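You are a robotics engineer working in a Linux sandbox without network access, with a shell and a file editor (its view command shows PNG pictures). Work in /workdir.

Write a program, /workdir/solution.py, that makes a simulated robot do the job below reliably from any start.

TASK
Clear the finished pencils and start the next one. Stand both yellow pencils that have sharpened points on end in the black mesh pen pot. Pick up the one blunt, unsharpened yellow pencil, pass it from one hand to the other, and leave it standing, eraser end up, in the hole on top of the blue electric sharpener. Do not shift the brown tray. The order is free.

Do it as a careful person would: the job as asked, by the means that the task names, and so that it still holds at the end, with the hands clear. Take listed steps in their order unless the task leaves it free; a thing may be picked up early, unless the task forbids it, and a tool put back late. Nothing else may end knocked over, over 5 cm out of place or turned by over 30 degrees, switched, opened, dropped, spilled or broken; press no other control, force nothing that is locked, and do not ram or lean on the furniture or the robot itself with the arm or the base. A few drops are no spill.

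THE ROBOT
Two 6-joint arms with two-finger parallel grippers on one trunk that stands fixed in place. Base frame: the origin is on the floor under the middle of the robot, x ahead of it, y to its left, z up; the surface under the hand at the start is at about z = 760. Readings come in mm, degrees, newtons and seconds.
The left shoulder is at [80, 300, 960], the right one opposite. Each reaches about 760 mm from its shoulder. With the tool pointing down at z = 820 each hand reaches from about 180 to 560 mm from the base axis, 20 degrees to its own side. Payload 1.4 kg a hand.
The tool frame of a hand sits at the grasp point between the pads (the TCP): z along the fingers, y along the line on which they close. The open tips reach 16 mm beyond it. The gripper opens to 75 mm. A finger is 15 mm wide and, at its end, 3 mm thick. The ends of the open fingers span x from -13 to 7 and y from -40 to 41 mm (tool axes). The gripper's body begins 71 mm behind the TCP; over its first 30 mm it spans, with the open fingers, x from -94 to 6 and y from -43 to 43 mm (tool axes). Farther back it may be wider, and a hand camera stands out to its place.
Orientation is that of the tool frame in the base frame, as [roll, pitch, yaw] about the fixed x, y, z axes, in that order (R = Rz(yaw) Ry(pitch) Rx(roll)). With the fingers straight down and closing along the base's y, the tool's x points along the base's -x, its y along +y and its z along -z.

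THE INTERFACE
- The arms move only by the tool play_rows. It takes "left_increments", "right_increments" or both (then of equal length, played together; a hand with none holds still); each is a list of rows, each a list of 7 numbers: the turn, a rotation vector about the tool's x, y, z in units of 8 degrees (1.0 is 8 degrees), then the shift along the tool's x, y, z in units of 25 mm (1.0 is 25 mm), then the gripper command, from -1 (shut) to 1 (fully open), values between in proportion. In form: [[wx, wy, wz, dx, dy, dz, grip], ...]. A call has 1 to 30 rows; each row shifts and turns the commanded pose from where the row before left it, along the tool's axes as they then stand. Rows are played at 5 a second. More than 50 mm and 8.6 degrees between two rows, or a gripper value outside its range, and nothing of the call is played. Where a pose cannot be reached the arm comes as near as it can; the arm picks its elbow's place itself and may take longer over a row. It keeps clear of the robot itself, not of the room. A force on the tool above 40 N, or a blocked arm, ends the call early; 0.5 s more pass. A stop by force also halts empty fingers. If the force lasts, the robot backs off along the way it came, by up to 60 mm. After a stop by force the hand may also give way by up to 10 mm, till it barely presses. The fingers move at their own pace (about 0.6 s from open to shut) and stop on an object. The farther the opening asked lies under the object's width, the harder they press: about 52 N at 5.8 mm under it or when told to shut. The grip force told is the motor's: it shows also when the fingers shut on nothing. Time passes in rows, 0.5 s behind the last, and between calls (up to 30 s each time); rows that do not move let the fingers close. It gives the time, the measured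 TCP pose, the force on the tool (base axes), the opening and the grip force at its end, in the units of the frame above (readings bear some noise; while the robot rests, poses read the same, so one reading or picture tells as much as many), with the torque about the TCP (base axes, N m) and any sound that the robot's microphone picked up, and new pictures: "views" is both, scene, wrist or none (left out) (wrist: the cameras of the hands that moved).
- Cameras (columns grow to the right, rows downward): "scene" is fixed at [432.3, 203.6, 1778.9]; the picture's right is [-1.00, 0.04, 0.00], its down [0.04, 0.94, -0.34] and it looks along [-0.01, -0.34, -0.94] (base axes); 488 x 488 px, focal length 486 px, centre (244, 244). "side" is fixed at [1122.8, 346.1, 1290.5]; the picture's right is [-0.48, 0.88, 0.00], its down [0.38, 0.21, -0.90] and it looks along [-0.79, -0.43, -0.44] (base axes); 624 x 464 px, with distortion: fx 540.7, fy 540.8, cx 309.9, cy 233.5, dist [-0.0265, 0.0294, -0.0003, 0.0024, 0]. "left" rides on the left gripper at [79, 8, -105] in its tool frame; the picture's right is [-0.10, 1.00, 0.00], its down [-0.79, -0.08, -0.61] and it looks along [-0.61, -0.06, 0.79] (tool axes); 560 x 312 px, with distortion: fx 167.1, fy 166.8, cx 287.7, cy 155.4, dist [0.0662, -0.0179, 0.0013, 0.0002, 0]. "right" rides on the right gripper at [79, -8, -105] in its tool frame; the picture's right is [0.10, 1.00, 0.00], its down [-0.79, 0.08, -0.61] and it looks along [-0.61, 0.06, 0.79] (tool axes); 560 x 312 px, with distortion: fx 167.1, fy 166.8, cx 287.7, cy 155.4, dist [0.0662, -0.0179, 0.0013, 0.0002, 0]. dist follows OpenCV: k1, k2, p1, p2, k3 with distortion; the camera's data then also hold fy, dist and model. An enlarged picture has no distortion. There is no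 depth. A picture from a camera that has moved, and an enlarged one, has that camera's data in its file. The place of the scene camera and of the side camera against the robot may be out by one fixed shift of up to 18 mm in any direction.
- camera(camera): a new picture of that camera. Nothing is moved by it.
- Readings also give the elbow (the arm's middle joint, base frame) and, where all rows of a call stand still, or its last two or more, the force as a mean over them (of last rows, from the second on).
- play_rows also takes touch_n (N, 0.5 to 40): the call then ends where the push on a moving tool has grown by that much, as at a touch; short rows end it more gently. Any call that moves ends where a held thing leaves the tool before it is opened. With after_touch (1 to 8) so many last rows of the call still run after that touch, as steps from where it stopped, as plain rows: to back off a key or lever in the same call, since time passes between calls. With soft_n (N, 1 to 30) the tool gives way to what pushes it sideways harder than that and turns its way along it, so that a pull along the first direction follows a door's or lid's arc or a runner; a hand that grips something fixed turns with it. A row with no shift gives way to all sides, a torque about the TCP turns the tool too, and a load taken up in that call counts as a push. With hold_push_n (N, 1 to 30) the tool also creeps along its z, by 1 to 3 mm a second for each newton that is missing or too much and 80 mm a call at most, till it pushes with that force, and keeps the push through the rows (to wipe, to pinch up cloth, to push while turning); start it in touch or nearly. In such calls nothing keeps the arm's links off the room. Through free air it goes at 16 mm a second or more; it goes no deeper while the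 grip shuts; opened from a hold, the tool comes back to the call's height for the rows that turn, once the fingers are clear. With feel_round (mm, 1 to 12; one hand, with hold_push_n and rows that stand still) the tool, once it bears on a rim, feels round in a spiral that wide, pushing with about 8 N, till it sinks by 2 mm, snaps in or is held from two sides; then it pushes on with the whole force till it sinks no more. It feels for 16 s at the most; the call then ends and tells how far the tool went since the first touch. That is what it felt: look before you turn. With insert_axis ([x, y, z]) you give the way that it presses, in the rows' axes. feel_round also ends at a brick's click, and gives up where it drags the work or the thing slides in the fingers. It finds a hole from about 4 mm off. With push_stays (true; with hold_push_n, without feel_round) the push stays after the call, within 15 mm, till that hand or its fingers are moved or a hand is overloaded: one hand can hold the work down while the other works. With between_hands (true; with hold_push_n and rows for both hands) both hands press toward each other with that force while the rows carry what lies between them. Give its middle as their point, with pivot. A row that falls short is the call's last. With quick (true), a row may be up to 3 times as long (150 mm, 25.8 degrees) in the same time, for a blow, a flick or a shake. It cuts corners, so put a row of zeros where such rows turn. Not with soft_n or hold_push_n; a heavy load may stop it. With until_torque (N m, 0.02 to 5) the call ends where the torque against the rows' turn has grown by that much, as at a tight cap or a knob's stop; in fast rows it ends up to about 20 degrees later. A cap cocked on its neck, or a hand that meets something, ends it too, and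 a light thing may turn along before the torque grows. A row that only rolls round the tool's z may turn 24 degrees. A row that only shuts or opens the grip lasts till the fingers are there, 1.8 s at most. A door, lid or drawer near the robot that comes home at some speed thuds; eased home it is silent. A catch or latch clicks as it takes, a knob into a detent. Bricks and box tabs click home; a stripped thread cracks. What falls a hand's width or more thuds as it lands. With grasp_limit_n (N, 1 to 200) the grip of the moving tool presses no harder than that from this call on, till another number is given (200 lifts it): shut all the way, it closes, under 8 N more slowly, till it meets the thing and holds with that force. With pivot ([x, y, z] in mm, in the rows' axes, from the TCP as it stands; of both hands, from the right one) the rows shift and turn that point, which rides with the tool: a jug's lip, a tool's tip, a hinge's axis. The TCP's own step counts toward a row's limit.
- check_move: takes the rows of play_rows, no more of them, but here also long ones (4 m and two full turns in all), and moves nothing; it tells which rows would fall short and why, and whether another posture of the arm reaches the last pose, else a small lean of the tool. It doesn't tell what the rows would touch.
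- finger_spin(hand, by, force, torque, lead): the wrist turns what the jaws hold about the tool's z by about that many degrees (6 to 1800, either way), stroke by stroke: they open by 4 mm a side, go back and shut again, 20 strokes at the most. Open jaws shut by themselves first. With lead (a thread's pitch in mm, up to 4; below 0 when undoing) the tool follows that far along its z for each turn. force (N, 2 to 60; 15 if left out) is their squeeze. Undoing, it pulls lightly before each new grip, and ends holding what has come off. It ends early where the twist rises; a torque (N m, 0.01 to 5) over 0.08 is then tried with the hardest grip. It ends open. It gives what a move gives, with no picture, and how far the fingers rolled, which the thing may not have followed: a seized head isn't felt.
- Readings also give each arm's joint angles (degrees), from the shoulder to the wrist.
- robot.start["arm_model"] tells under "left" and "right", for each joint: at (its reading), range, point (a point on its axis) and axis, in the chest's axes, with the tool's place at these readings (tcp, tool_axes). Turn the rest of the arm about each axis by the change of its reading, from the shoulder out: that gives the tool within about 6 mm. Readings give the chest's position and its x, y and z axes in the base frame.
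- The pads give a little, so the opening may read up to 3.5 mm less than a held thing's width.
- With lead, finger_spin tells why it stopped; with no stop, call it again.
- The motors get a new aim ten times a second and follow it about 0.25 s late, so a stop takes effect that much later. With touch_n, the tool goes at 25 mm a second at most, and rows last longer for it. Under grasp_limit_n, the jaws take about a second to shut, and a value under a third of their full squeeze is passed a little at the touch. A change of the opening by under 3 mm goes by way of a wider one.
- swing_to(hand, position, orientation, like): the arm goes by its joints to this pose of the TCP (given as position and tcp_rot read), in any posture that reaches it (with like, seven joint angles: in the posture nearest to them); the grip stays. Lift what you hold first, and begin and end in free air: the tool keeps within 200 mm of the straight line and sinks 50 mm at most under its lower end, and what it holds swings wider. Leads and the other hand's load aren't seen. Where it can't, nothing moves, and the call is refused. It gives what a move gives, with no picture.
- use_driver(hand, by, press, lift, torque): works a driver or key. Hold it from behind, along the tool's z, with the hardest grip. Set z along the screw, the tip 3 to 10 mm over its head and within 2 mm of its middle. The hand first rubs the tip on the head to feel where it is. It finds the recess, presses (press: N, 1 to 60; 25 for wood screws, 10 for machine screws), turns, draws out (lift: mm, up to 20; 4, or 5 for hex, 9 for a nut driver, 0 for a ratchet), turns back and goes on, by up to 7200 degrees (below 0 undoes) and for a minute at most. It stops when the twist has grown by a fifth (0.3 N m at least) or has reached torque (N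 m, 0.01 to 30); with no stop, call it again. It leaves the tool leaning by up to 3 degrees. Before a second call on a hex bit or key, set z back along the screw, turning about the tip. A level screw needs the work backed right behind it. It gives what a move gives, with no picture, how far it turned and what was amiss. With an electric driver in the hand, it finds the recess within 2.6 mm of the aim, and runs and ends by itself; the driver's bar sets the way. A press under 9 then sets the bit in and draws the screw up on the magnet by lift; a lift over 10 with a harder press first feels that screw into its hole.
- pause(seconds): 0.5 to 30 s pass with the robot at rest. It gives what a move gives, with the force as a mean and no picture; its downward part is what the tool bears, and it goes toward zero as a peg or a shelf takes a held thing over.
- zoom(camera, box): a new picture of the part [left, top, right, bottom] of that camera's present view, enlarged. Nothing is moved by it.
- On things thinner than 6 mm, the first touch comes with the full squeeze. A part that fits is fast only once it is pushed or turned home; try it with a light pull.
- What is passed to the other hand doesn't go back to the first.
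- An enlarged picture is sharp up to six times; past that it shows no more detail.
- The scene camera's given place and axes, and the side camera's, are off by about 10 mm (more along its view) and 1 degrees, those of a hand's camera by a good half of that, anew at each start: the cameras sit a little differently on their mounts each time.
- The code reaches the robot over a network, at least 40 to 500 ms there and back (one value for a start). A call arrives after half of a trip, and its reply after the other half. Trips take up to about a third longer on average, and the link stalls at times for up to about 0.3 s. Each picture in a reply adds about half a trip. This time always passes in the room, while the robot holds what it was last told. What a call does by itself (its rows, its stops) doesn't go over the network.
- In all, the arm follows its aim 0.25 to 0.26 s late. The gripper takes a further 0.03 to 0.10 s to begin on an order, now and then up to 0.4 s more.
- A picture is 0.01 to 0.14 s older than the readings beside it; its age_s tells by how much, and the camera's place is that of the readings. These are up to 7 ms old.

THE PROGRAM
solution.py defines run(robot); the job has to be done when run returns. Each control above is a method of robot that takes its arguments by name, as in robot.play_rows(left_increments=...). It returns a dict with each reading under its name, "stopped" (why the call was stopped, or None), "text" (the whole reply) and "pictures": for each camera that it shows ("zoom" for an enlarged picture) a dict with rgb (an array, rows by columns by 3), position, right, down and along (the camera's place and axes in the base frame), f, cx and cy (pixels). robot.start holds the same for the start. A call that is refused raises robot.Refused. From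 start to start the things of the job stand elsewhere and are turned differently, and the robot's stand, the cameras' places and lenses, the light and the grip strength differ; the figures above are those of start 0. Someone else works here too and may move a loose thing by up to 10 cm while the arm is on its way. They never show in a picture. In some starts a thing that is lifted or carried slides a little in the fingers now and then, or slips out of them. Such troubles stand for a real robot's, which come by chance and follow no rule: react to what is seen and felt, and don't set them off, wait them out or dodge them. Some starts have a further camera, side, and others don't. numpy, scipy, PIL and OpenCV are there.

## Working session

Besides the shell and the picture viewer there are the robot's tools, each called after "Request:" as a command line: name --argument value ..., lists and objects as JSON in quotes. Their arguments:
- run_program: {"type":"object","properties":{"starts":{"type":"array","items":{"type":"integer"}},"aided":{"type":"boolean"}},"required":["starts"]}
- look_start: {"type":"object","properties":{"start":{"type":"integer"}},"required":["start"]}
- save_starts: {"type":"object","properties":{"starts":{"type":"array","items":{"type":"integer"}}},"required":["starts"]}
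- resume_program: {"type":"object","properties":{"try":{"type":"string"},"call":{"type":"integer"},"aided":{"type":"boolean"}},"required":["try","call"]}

Start 0 reads:
t: 0.0
left_position: [395.9, 298.3, 886.5]
left_tcp_rot: [-179.9, -0.1, 179.5]
left_force: [-1.0, -0.3, -0.9]
left_torque: [0.01, 0.0, 0.0]
left_grip_width: 74.9
left_finger_force: 0.0
left_joint angles: [0.2, 26.6, 0.0, 93.2, 60.4, 89.9, -0.2]
left_elbow: [199.7, 300.1, 1193.1]
right_position: [396.9, -300.4, 884.6]
right_tcp_rot: [179.7, 0.0, -180.0]
right_force: [-0.4, -0.4, 0.0]
right_torque: [0.0, 0.01, 0.01]
right_grip_width: 74.7
right_finger_force: 0.1
right_joint angles: [-0.2, 26.8, 0.0, 93.3, 60.0, 89.7, -0.3]
right_elbow: [197.3, -302.4, 1190.7]
chest position: [0.1, 0.1, 960.0]
chest axes: [[1.0, 0.0, 0.0], [0.0, 1.0, 0.0], [0.0, 0.0, 1.0]]
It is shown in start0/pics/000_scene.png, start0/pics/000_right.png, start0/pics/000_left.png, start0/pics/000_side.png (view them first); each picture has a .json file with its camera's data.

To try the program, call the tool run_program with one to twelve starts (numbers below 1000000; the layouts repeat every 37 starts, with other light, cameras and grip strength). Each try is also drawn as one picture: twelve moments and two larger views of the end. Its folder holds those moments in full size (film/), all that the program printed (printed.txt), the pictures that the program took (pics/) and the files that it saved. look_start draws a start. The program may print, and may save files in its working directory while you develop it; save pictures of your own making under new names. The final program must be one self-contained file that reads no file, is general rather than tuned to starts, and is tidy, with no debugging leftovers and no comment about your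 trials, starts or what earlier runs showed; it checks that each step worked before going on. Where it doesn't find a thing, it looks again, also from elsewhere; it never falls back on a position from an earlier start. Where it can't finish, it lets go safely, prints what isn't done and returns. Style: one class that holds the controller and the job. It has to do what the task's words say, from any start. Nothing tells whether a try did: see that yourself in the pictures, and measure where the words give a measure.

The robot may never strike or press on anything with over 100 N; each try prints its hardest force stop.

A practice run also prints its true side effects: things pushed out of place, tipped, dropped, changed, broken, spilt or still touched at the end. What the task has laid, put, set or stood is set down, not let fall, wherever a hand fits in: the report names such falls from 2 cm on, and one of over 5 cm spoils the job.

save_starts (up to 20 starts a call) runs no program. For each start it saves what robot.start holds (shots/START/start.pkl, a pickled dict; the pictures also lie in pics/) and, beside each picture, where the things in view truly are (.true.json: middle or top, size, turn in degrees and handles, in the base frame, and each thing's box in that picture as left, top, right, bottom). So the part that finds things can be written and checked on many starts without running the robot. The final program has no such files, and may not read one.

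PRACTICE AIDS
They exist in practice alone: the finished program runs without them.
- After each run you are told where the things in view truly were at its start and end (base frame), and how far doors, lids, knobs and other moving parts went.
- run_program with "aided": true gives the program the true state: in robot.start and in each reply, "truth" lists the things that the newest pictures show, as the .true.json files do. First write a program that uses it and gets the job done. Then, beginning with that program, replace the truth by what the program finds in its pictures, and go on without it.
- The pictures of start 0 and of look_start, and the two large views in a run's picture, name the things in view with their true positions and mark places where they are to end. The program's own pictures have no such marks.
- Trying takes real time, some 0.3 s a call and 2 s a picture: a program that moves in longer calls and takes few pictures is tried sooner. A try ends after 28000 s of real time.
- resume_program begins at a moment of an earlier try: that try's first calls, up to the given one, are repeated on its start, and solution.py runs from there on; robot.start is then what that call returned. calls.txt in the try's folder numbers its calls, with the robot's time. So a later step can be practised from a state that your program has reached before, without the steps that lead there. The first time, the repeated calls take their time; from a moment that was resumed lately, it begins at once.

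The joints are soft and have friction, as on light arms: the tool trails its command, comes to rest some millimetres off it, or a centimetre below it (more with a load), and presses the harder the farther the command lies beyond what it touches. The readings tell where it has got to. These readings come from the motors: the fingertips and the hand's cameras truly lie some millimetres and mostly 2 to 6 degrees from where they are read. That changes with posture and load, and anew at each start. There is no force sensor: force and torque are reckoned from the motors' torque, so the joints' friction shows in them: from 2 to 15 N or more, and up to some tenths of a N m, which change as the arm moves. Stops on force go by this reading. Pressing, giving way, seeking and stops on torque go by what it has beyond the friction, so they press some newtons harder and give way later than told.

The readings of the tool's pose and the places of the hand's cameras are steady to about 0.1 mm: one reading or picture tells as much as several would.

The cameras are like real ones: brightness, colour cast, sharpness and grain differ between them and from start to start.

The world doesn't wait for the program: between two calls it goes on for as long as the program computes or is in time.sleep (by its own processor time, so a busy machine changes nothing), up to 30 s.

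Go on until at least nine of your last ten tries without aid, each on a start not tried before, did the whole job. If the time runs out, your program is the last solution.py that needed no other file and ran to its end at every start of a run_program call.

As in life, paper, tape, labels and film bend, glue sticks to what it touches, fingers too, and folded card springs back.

```bash
cd /workdir; ls -laR . | head -50; nproc; free -g; python3 -c "import cv2, numpy, scipy; print(cv2.__version__, numpy.__version__, scipy.__version__)"; for f in start0/pics/*.json; do echo $f; cat $f; echo; done
```

```text
.:
total 16
drwxr-xr-x  4 agent agent 4096 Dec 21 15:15 .
drwxr-xr-x 22 root  root  4096 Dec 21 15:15 ..
drwxr-xr-x  2 agent agent 4096 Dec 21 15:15 pics
drwxr-xr-x  3 agent agent 4096 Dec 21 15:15 start0

./pics:
total 8
drwxr-xr-x 2 agent agent 4096 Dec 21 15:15 .
drwxr-xr-x 4 agent agent 4096 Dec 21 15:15 ..

./start0:
total 12
drwxr-xr-x 3 agent agent 4096 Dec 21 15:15 .
drwxr-xr-x 4 agent agent 4096 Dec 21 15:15 ..
drwxr-xr-x 2 agent agent 4096 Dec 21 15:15 pics

./start0/pics:
total 1156
drwxr-xr-x 2 agent agent   4096 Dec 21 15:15 .
drwxr-xr-x 3 agent agent   4096 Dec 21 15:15 ..
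-rw-r--r-- 1 agent agent    274 Jan  1  1970 000_left.json
-rw-r--r-- 1 agent agent 248418 Jan  1  1970 000_left.png
-rw-r--r-- 1 agent agent    274 Jan  1  1970 000_right.json
-rw-r--r-- 1 agent agent 227331 Jan  1  1970 000_right.png
-rw-r--r-- 1 agent agent    196 Jan  1  1970 000_scene.json
-rw-r--r-- 1 agent agent 298223 Jan  1  1970 000_scene.png
-rw-r--r-- 1 agent agent    270 Jan  1  1970 000_side.json
-rw-r--r-- 1 agent agent 378921 Jan  1  1970 000_side.png
2
               total        used        free      shared  buff/cache   available
Mem:               3           0           3           0           0           3
Swap:              0           0           0
4.12.0 2.3.5 1.16.1
start0/pics/000_left.json
{"position": [316.6, 307.0, 991.2], "right": [0.1063, 0.9943, -0.003], "down": [0.7873, -0.0823, 0.6111], "along": [0.6074, -0.0673, -0.7915], "f": 167.1, "cx": 287.7, "cy": 155.4, "fy": 166.8, "dist": [0.0662, -0.0179, 0.0013, 0.0002, 0], "model": "radial", "age_s": 0.084}
start0/pics/000_right.json
{"position": [318.1, -308.2, 989.0], "right": [-0.0976, 0.9953, 0.0047], "down": [0.7873, 0.0742, 0.6122], "along": [0.6088, 0.0634, -0.7907], "f": 167.1, "cx": 287.7, "cy": 155.4, "fy": 166.8, "dist": [0.0662, -0.0179, 0.0013, 0.0002, 0], "model": "radial", "age_s": 0.093}
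start0/pics/000_scene.json
{"position": [432.3, 203.6, 1778.9], "right": [-0.9991, 0.0432, 0.0], "down": [0.0406, 0.9394, -0.3405], "along": [-0.0147, -0.3402, -0.9403], "f": 485.5, "cx": 244.0, "cy": 244.0, "age_s": 0.094}
start0/pics/000_side.json
{"position": [1122.8, 346.1, 1290.5], "right": [-0.4769, 0.879, 0.0], "down": [0.3832, 0.2079, -0.9], "along": [-0.791, -0.4291, -0.436], "f": 540.7, "cx": 309.9, "cy": 233.5, "fy": 540.8, "dist": [-0.0265, 0.0294, -0.0003, 0.0024, 0], "model": "radial", "age_s": 0.105}
```

View /workdir/start0/pics/000_scene.png

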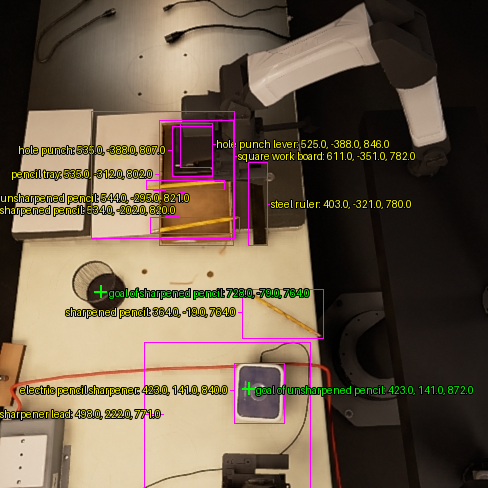

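View /workdir/start0/pics/000_side.png

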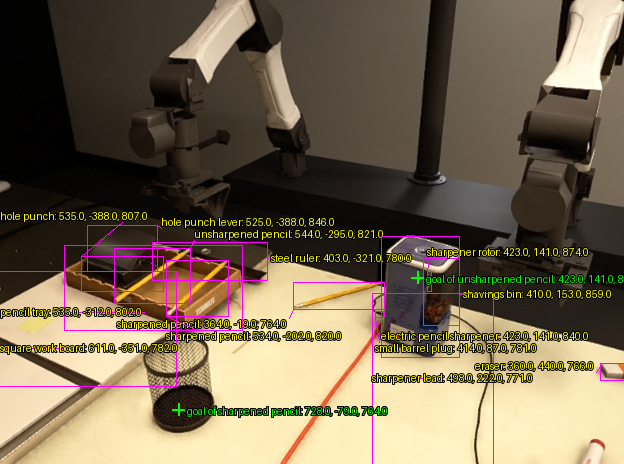

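View /workdir/start0/pics/000_left.png

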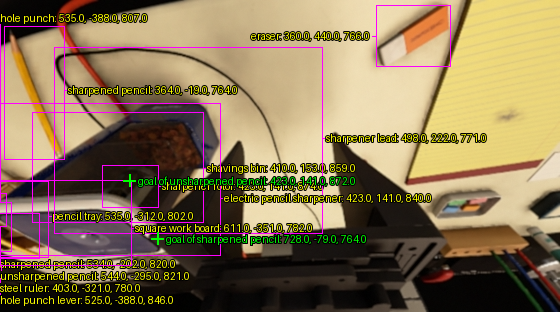

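View /workdir/start0/pics/000_right.png

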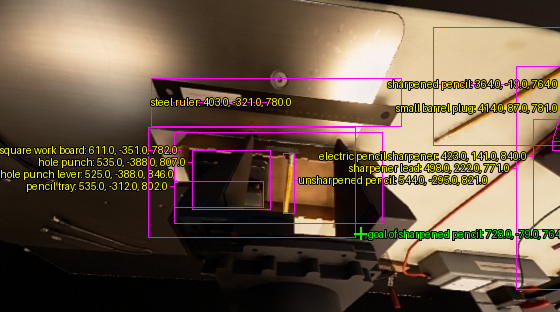

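Request:
save_starts --starts '[0,1,2,3,4,5,6,7,8,9,10,11,12,13,14,15,16,17,18,19]'

```text
shots/0: start.pkl, pics/000_scene.true.json, pics/000_right.true.json, pics/000_left.true.json, pics/000_side.true.json
shots/1: start.pkl, pics/000_scene.true.json, pics/000_right.true.json, pics/000_left.true.json, pics/000_side.true.json
shots/2: start.pkl, pics/000_scene.true.json, pics/000_right.true.json, pics/000_left.true.json, pics/000_side.true.json
shots/3: start.pkl, pics/000_scene.true.json, pics/000_right.true.json, pics/000_left.true.json, pics/000_side.true.json
shots/4: start.pkl, pics/000_scene.true.json, pics/000_right.true.json, pics/000_left.true.json, pics/000_side.true.json
shots/5: start.pkl, pics/000_scene.true.json, pics/000_right.true.json, pics/000_left.true.json, pics/000_side.true.json
shots/6: start.pkl, pics/000_scene.true.json, pics/000_right.true.json, pics/000_left.true.json, pics/000_side.true.json
shots/7: start.pkl, pics/000_scene.true.json, pics/000_right.true.json, pics/000_left.true.json, pics/000_side.true.json
shots/8: start.pkl, pics/000_scene.true.json, pics/000_right.true.json, pics/000_left.true.json, pics/000_side.true.json
shots/9: start.pkl, pics/000_scene.true.json, pics/000_right.true.json, pics/000_left.true.json, pics/000_side.true.json
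shots/10: start.pkl, pics/000_scene.true.json, pics/000_right.true.json, pics/000_left.true.json, pics/000_side.true.json
shots/11: start.pkl, pics/000_scene.true.json, pics/000_right.true.json, pics/000_left.true.json, pics/000_side.true.json
shots/12: start.pkl, pics/000_scene.true.json, pics/000_right.true.json, pics/000_left.true.json, pics/000_side.true.json
shots/13: start.pkl, pics/000_scene.true.json, pics/000_right.true.json, pics/000_left.true.json, pics/000_side.true.json
shots/14: start.pkl, pics/000_scene.true.json, pics/000_right.true.json, pics/000_left.true.json, pics/000_side.true.json
shots/15: start.pkl, pics/000_scene.true.json, pics/000_right.true.json, pics/000_left.true.json, pics/000_side.true.json
shots/16: start.pkl, pics/000_scene.true.json, pics/000_right.true.json, pics/000_left.true.json, pics/000_side.true.json
shots/17: start.pkl, pics/000_scene.true.json, pics/000_right.true.json, pics/000_left.true.json, pics/000_side.true.json
shots/18: start.pkl, pics/000_scene.true.json, pics/000_right.true.json, pics/000_left.true.json, pics/000_side.true.json
shots/19: start.pkl, pics/000_scene.true.json, pics/000_right.true.json, pics/000_left.true.json, pics/000_side.true.json
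```

```bash
cd /workdir; ls shots/0 shots/0/pics; cat shots/0/pics/000_scene.true.json; python3 -c "
import pickle
d=pickle.load(open('shots/0/start.pkl','rb'))
for k,v in d.items():
    if k=='pictures':
        for c,p in v.items(): print(c,{a:(b if a!='rgb' else b.shape) for a,b in p.items()})
    else: print(k,repr(v))
"
```

```text
shots/0:
pics
start.pkl

shots/0/pics:
000_left.json
000_left.png
000_left.true.json
000_right.json
000_right.png
000_right.true.json
000_scene.json
000_scene.png
000_scene.true.json
000_side.json
000_side.png
000_side.true.json
{"time_s": 0.0, "things": [{"name": "sharpened pencil", "centre": [364.0, -19.0, 764.0], "size": [190.0, 8.0, 7.0], "yaw": 146.0, "tilt": 0, "foot_top_z": [760.0, 767.0], "box": [242, 289, 323, 338]}, {"name": "pen pot", "top": [728.0, -79.0, 764.0], "size": [55.0, 55.0], "yaw": 29.0}, {"name": "sharpened pencil", "centre": [534.0, -202.0, 820.0], "size": [190.0, 8.0, 7.0], "yaw": -173.0, "tilt": 0, "foot_top_z": [816.0, 823.0], "box": [150, 217, 239, 233]}, {"name": "unsharpened pencil", "centre": [544.0, -295.0, 821.0], "size": [190.0, 8.0, 7.0], "yaw": 2.0, "tilt": 1, "foot_top_z": [816.0, 827.0], "box": [146, 180, 224, 189]}, {"name": "electric sharpener hole", "top": [423.0, 141.0, 872.0], "size": [9.0, 9.0], "yaw": -96.0}, {"name": "steel ruler", "centre": [403.0, -321.0, 780.0], "size": [314.0, 29.0, 1.0], "yaw": -90.0, "tilt": 0, "foot_top_z": [779.0, 780.0], "box": [248, 162, 267, 245]}, {"name": "shavings bin", "centre": [410.0, 153.0, 859.0], "size": [62.0, 72.0, 95.0], "yaw": -96.0, "tilt": 0, "foot_top_z": [812.0, 907.0], "handles": [[379.0, 157.0, 816.0]]}, {"name": "hole punch lever", "centre": [525.0, -388.0, 846.0], "handles": [[498.0, -388.0, 860.0]], "moves": "turns", "axis": [0.0, -1.0, 0.0],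 "pivot": [564.0, -388.0, 822.0], "now": -0.0, "shut_open": [0.0, 16.0], "box": [180, 123, 212, 167]}, {"name": "sharpener rotor", "centre": [423.0, 141.0, 874.0], "moves": "turns", "axis": [0.0, 0.0, 1.0], "pivot": [423.0, 141.0, 880.0], "now": -0.0, "shut_open": [0.0, 360.0]}, {"name": "pencil tray", "centre": [535.0, -312.0, 802.0], "size": [279.0, 150.0, 35.0], "yaw": -90.0, "tilt": 0, "foot_top_z": [785.0, 820.0], "box": [159, 120, 233, 245]}, {"name": "sharpener lead", "centre": [498.0, 222.0, 771.0], "corners": [[801.0, 335.0, 839.0], [801.0, 335.0, 839.0], [323.0, 144.0, 762.0], [338.0, 42.0, 762.0]], "top_z": 840.0, "box": [144, 342, 310, 488]}, {"name": "electric pencil sharpener", "centre": [423.0, 141.0, 840.0], "size": [90.0, 78.0, 160.0], "yaw": -96.0, "tilt": 0, "foot_top_z": [760.0, 920.0], "box": [234, 363, 284, 423]}, {"name": "hole punch", "centre": [535.0, -388.0, 807.0], "size": [115.0, 105.0, 38.0], "yaw": -90.0, "tilt": 0, "foot_top_z": [788.0, 826.0], "box": [172, 126, 212, 176]}, {"name": "eraser", "centre": [360.0, 440.0, 766.0], "size": [62.0, 22.0, 12.0], "yaw": -65.0, "tilt": 0, "foot_top_z": [760.0, 772.0]}, {"name": "small barrel plug", "centre": [414.0, 87.0, 781.0], "size": [10.0, 9.0, 37.0], "yaw": -6.0, "tilt": 90, "foot_top_z": [776.0, 786.0]}, {"name": "square work board", "centre": [611.0, -351.0, 782.0], "size": [305.0, 305.0, 6.0], "yaw": -89.0, "tilt": 0, "foot_top_z": [779.0, 785.0], "box": [91, 111, 234, 238]}]}stopped None
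text 't: 0.0\nleft_position: [395.9, 298.3, 886.5]\nleft_tcp_rot: [-179.9, -0.1, 179.5]\nleft_force: [-1.0, -0.3, -0.9]\nleft_torque: [0.01, 0.0, 0.0]\nleft_grip_width: 74.9\nleft_finger_force: 0.0\nleft_joint angles: [0.2, 26.6, 0.0, 93.2, 60.4, 89.9, -0.2]\nleft_elbow: [199.7, 300.1, 1193.1]\nright_position: [396.9, -300.4, 884.6]\nright_tcp_rot: [179.7, 0.0, -180.0]\nright_force: [-0.4, -0.4, 0.0]\nright_torque: [0.0, 0.01, 0.01]\nright_grip_width: 74.7\nright_finger_force: 0.1\nright_joint angles: [-0.2, 26.8, 0.0, 93.3, 60.0, 89.7, -0.3]\nright_elbow: [197.3, -302.4, 1190.7]\nchest position: [0.1, 0.1, 960.0]\nchest axes: [[1.0, 0.0, 0.0], [0.0, 1.0, 0.0], [0.0, 0.0, 1.0]]'
t 0.0
left_position [395.9, 298.3, 886.5]
left_tcp_rot [-179.9, -0.1, 179.5]
left_force [-1.0, -0.3, -0.9]
left_torque [0.01, 0.0, 0.0]
left_grip_width 74.9
left_finger_force 0.0
left_joint angles [0.2, 26.6, 0.0, 93.2, 60.4, 89.9, -0.2]
left_elbow [199.7, 300.1, 1193.1]
right_position [396.9, -300.4, 884.6]
right_tcp_rot [179.7, 0.0, -180.0]
right_force [-0.4, -0.4, 0.0]
right_torque [0.0, 0.01, 0.01]
right_grip_width 74.7
right_finger_force 0.1
right_joint angles [-0.2, 26.8, 0.0, 93.3, 60.0, 89.7, -0.3]
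right_elbow [197.3, -302.4, 1190.7]
chest position [0.1, 0.1, 960.0]
chest axes [[1.0, 0.0, 0.0], [0.0, 1.0, 0.0], [0.0, 0.0, 1.0]]
scene {'position': array([ 432.3,  203.6, 1778.9]), 'right': array([-0.9991,  0.0432,  0.    ]), 'down': array([ 0.0406,  0.9394, -0.3405]), 'along': array([-0.0147, -0.3402, -0.9403]), 'f': 485.5, 'cx': 244.0, 'cy': 244.0, 'age_s': 0.094, 'rgb': (488, 488, 3)}
right {'position': array([ 318.1, -308.2,  989. ]), 'right': array([-0.0976,  0.9953,  0.0047]), 'down': array([0.7873, 0.0742, 0.6122]), 'along': array([ 0.6088,  0.0634, -0.7907]), 'f': 167.1, 'cx': 287.7, 'cy': 155.4, 'fy': 166.8, 'dist': array([ 0.0662, -0.0179,  0.0013,  0.0002,  0.    ]), 'model': 'radial', 'age_s': 0.093, 'rgb': (312, 560, 3)}
left {'position': array([316.6, 307. , 991.2]), 'right': array([ 0.1063,  0.9943, -0.003 ]), 'down': array([ 0.7873, -0.0823,  0.6111]), 'along': array([ 0.6074, -0.0673, -0.7915]), 'f': 167.1, 'cx': 287.7, 'cy': 155.4, 'fy': 166.8, 'dist': array([ 0.0662, -0.0179,  0.0013,  0.0002,  0.    ]), 'model': 'radial', 'age_s': 0.084, 'rgb': (312, 560, 3)}
side {'position': array([1122.8,  346.1, 1290.5]), 'right': array([-0.4769,  0.879 ,  0.    ]), 'down': array([ 0.3832,  0.2079, -0.9   ]), 'along': array([-0.791 , -0.4291, -0.436 ]), 'f': 540.7, 'cx': 309.9, 'cy': 233.5, 'fy': 540.8, 'dist': array([-0.0265,  0.0294, -0.0003,  0.0024,  0.    ]), 'model': 'radial', 'age_s': 0.105, 'rgb': (464, 624, 3)}
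arm_model {'left': {'at': [0.24, 26.56, 0.0, 93.19, 60.35, 89.91, -0.22], 'range': [[-148.0, 173.0], [-88.0, 118.0], [0.0, 0.0], [2.0, 175.0], [-88.0, 88.0], [2.0, 178.0], [-118.0, 118.0]], 'point': [[60.0, 300.0, -40.9], [80.0, 299.9, 0.0], [80.0, 299.9, 0.0], [198.0, 299.4, 236.1], [440.5, 298.4, 166.6], [479.9, 298.2, 92.6], [440.3, 298.4, 57.3]], 'axis': [[0.0, 0.0, -1.0], [0.0042, 1.0, 0.0], [0.0, 0.0, 0.0], [0.0042, 1.0, 0.0], [0.0042, 1.0, 0.0], [1.0, -0.0042, -0.0018], [0.0018, 0.0015, 1.0]], 'slides': [False, False, False, False, False, False, False], 'tcp': [396.1, 298.5, -73.6], 'tool_axes': [[-1.0, 0.0081, 0.0018], [0.0081, 1.0, -0.0015], [-0.0018, -0.0015, -1.0]]}, 'right': {'at': [-0.23, 26.77, 0.0, 93.31, 59.95, 89.65, -0.27], 'range': [[-148.0, 173.0], [-88.0, 118.0], [0.0, 0.0], [2.0, 175.0], [-88.0, 88.0], [2.0, 178.0], [-118.0, 118.0]], 'point': [[60.0, -300.0, -40.9], [80.0, -300.1, 0.0], [80.0, -300.1, 0.0], [198.9, -300.5, 235.7], [441.0, -301.5, 164.8], [480.4, -301.7, 90.8], [440.9, -301.3, 55.5]], 'axis': [[0.0, 0.0, 1.0], [0.004, 1.0, 0.0], [0.0, 0.0, 0.0], [0.004, 1.0, 0.0], [0.004, 1.0, 0.0], [-1.0, 0.004, 0.0007], [-0.0006, 0.0061, -1.0]], 'slides': [False, False, False, False, False, False, False], 'tcp': [396.8, -300.5, -75.5], 'tool_axes': [[-1.0, -0.0007, 0.0006], [-0.0007, 1.0, 0.0061], [-0.0006, 0.0061, -1.0]]}}
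```

Request:
save_starts --starts '[20,21,22,23,24,25,26,27,28,29,30,31,32,33,34,35,36,37,38,39]'

```text
shots/20: start.pkl, pics/000_scene.true.json, pics/000_right.true.json, pics/000_left.true.json, pics/000_side.true.json
shots/21: start.pkl, pics/000_scene.true.json, pics/000_right.true.json, pics/000_left.true.json, pics/000_side.true.json
shots/22: start.pkl, pics/000_scene.true.json, pics/000_right.true.json, pics/000_left.true.json, pics/000_side.true.json
shots/23: start.pkl, pics/000_scene.true.json, pics/000_right.true.json, pics/000_left.true.json, pics/000_side.true.json
shots/24: start.pkl, pics/000_scene.true.json, pics/000_right.true.json, pics/000_left.true.json, pics/000_side.true.json
shots/25: start.pkl, pics/000_scene.true.json, pics/000_right.true.json, pics/000_left.true.json, pics/000_side.true.json
shots/26: start.pkl, pics/000_scene.true.json, pics/000_right.true.json, pics/000_left.true.json, pics/000_side.true.json
shots/27: start.pkl, pics/000_scene.true.json, pics/000_right.true.json, pics/000_left.true.json, pics/000_side.true.json
shots/28: start.pkl, pics/000_scene.true.json, pics/000_right.true.json, pics/000_left.true.json, pics/000_side.true.json
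shots/29: start.pkl, pics/000_scene.true.json, pics/000_right.true.json, pics/000_left.true.json, pics/000_side.true.json
shots/30: start.pkl, pics/000_scene.true.json, pics/000_right.true.json, pics/000_left.true.json, pics/000_side.true.json
shots/31: start.pkl, pics/000_scene.true.json, pics/000_right.true.json, pics/000_left.true.json, pics/000_side.true.json
shots/32: start.pkl, pics/000_scene.true.json, pics/000_right.true.json, pics/000_left.true.json, pics/000_side.true.json
shots/33: start.pkl, pics/000_scene.true.json, pics/000_right.true.json, pics/000_left.true.json, pics/000_side.true.json
shots/34: start.pkl, pics/000_scene.true.json, pics/000_right.true.json, pics/000_left.true.json, pics/000_side.true.json
shots/35: start.pkl, pics/000_scene.true.json, pics/000_right.true.json, pics/000_left.true.json, pics/000_side.true.json
shots/36: start.pkl, pics/000_scene.true.json, pics/000_right.true.json, pics/000_left.true.json, pics/000_side.true.json
shots/37: start.pkl, pics/000_scene.true.json, pics/000_right.true.json, pics/000_left.true.json, pics/000_side.true.json
shots/38: start.pkl, pics/000_scene.true.json, pics/000_right.true.json, pics/000_left.true.json, pics/000_side.true.json
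shots/39: start.pkl, pics/000_scene.true.json, pics/000_right.true.json, pics/000_left.true.json, pics/000_side.true.json
```

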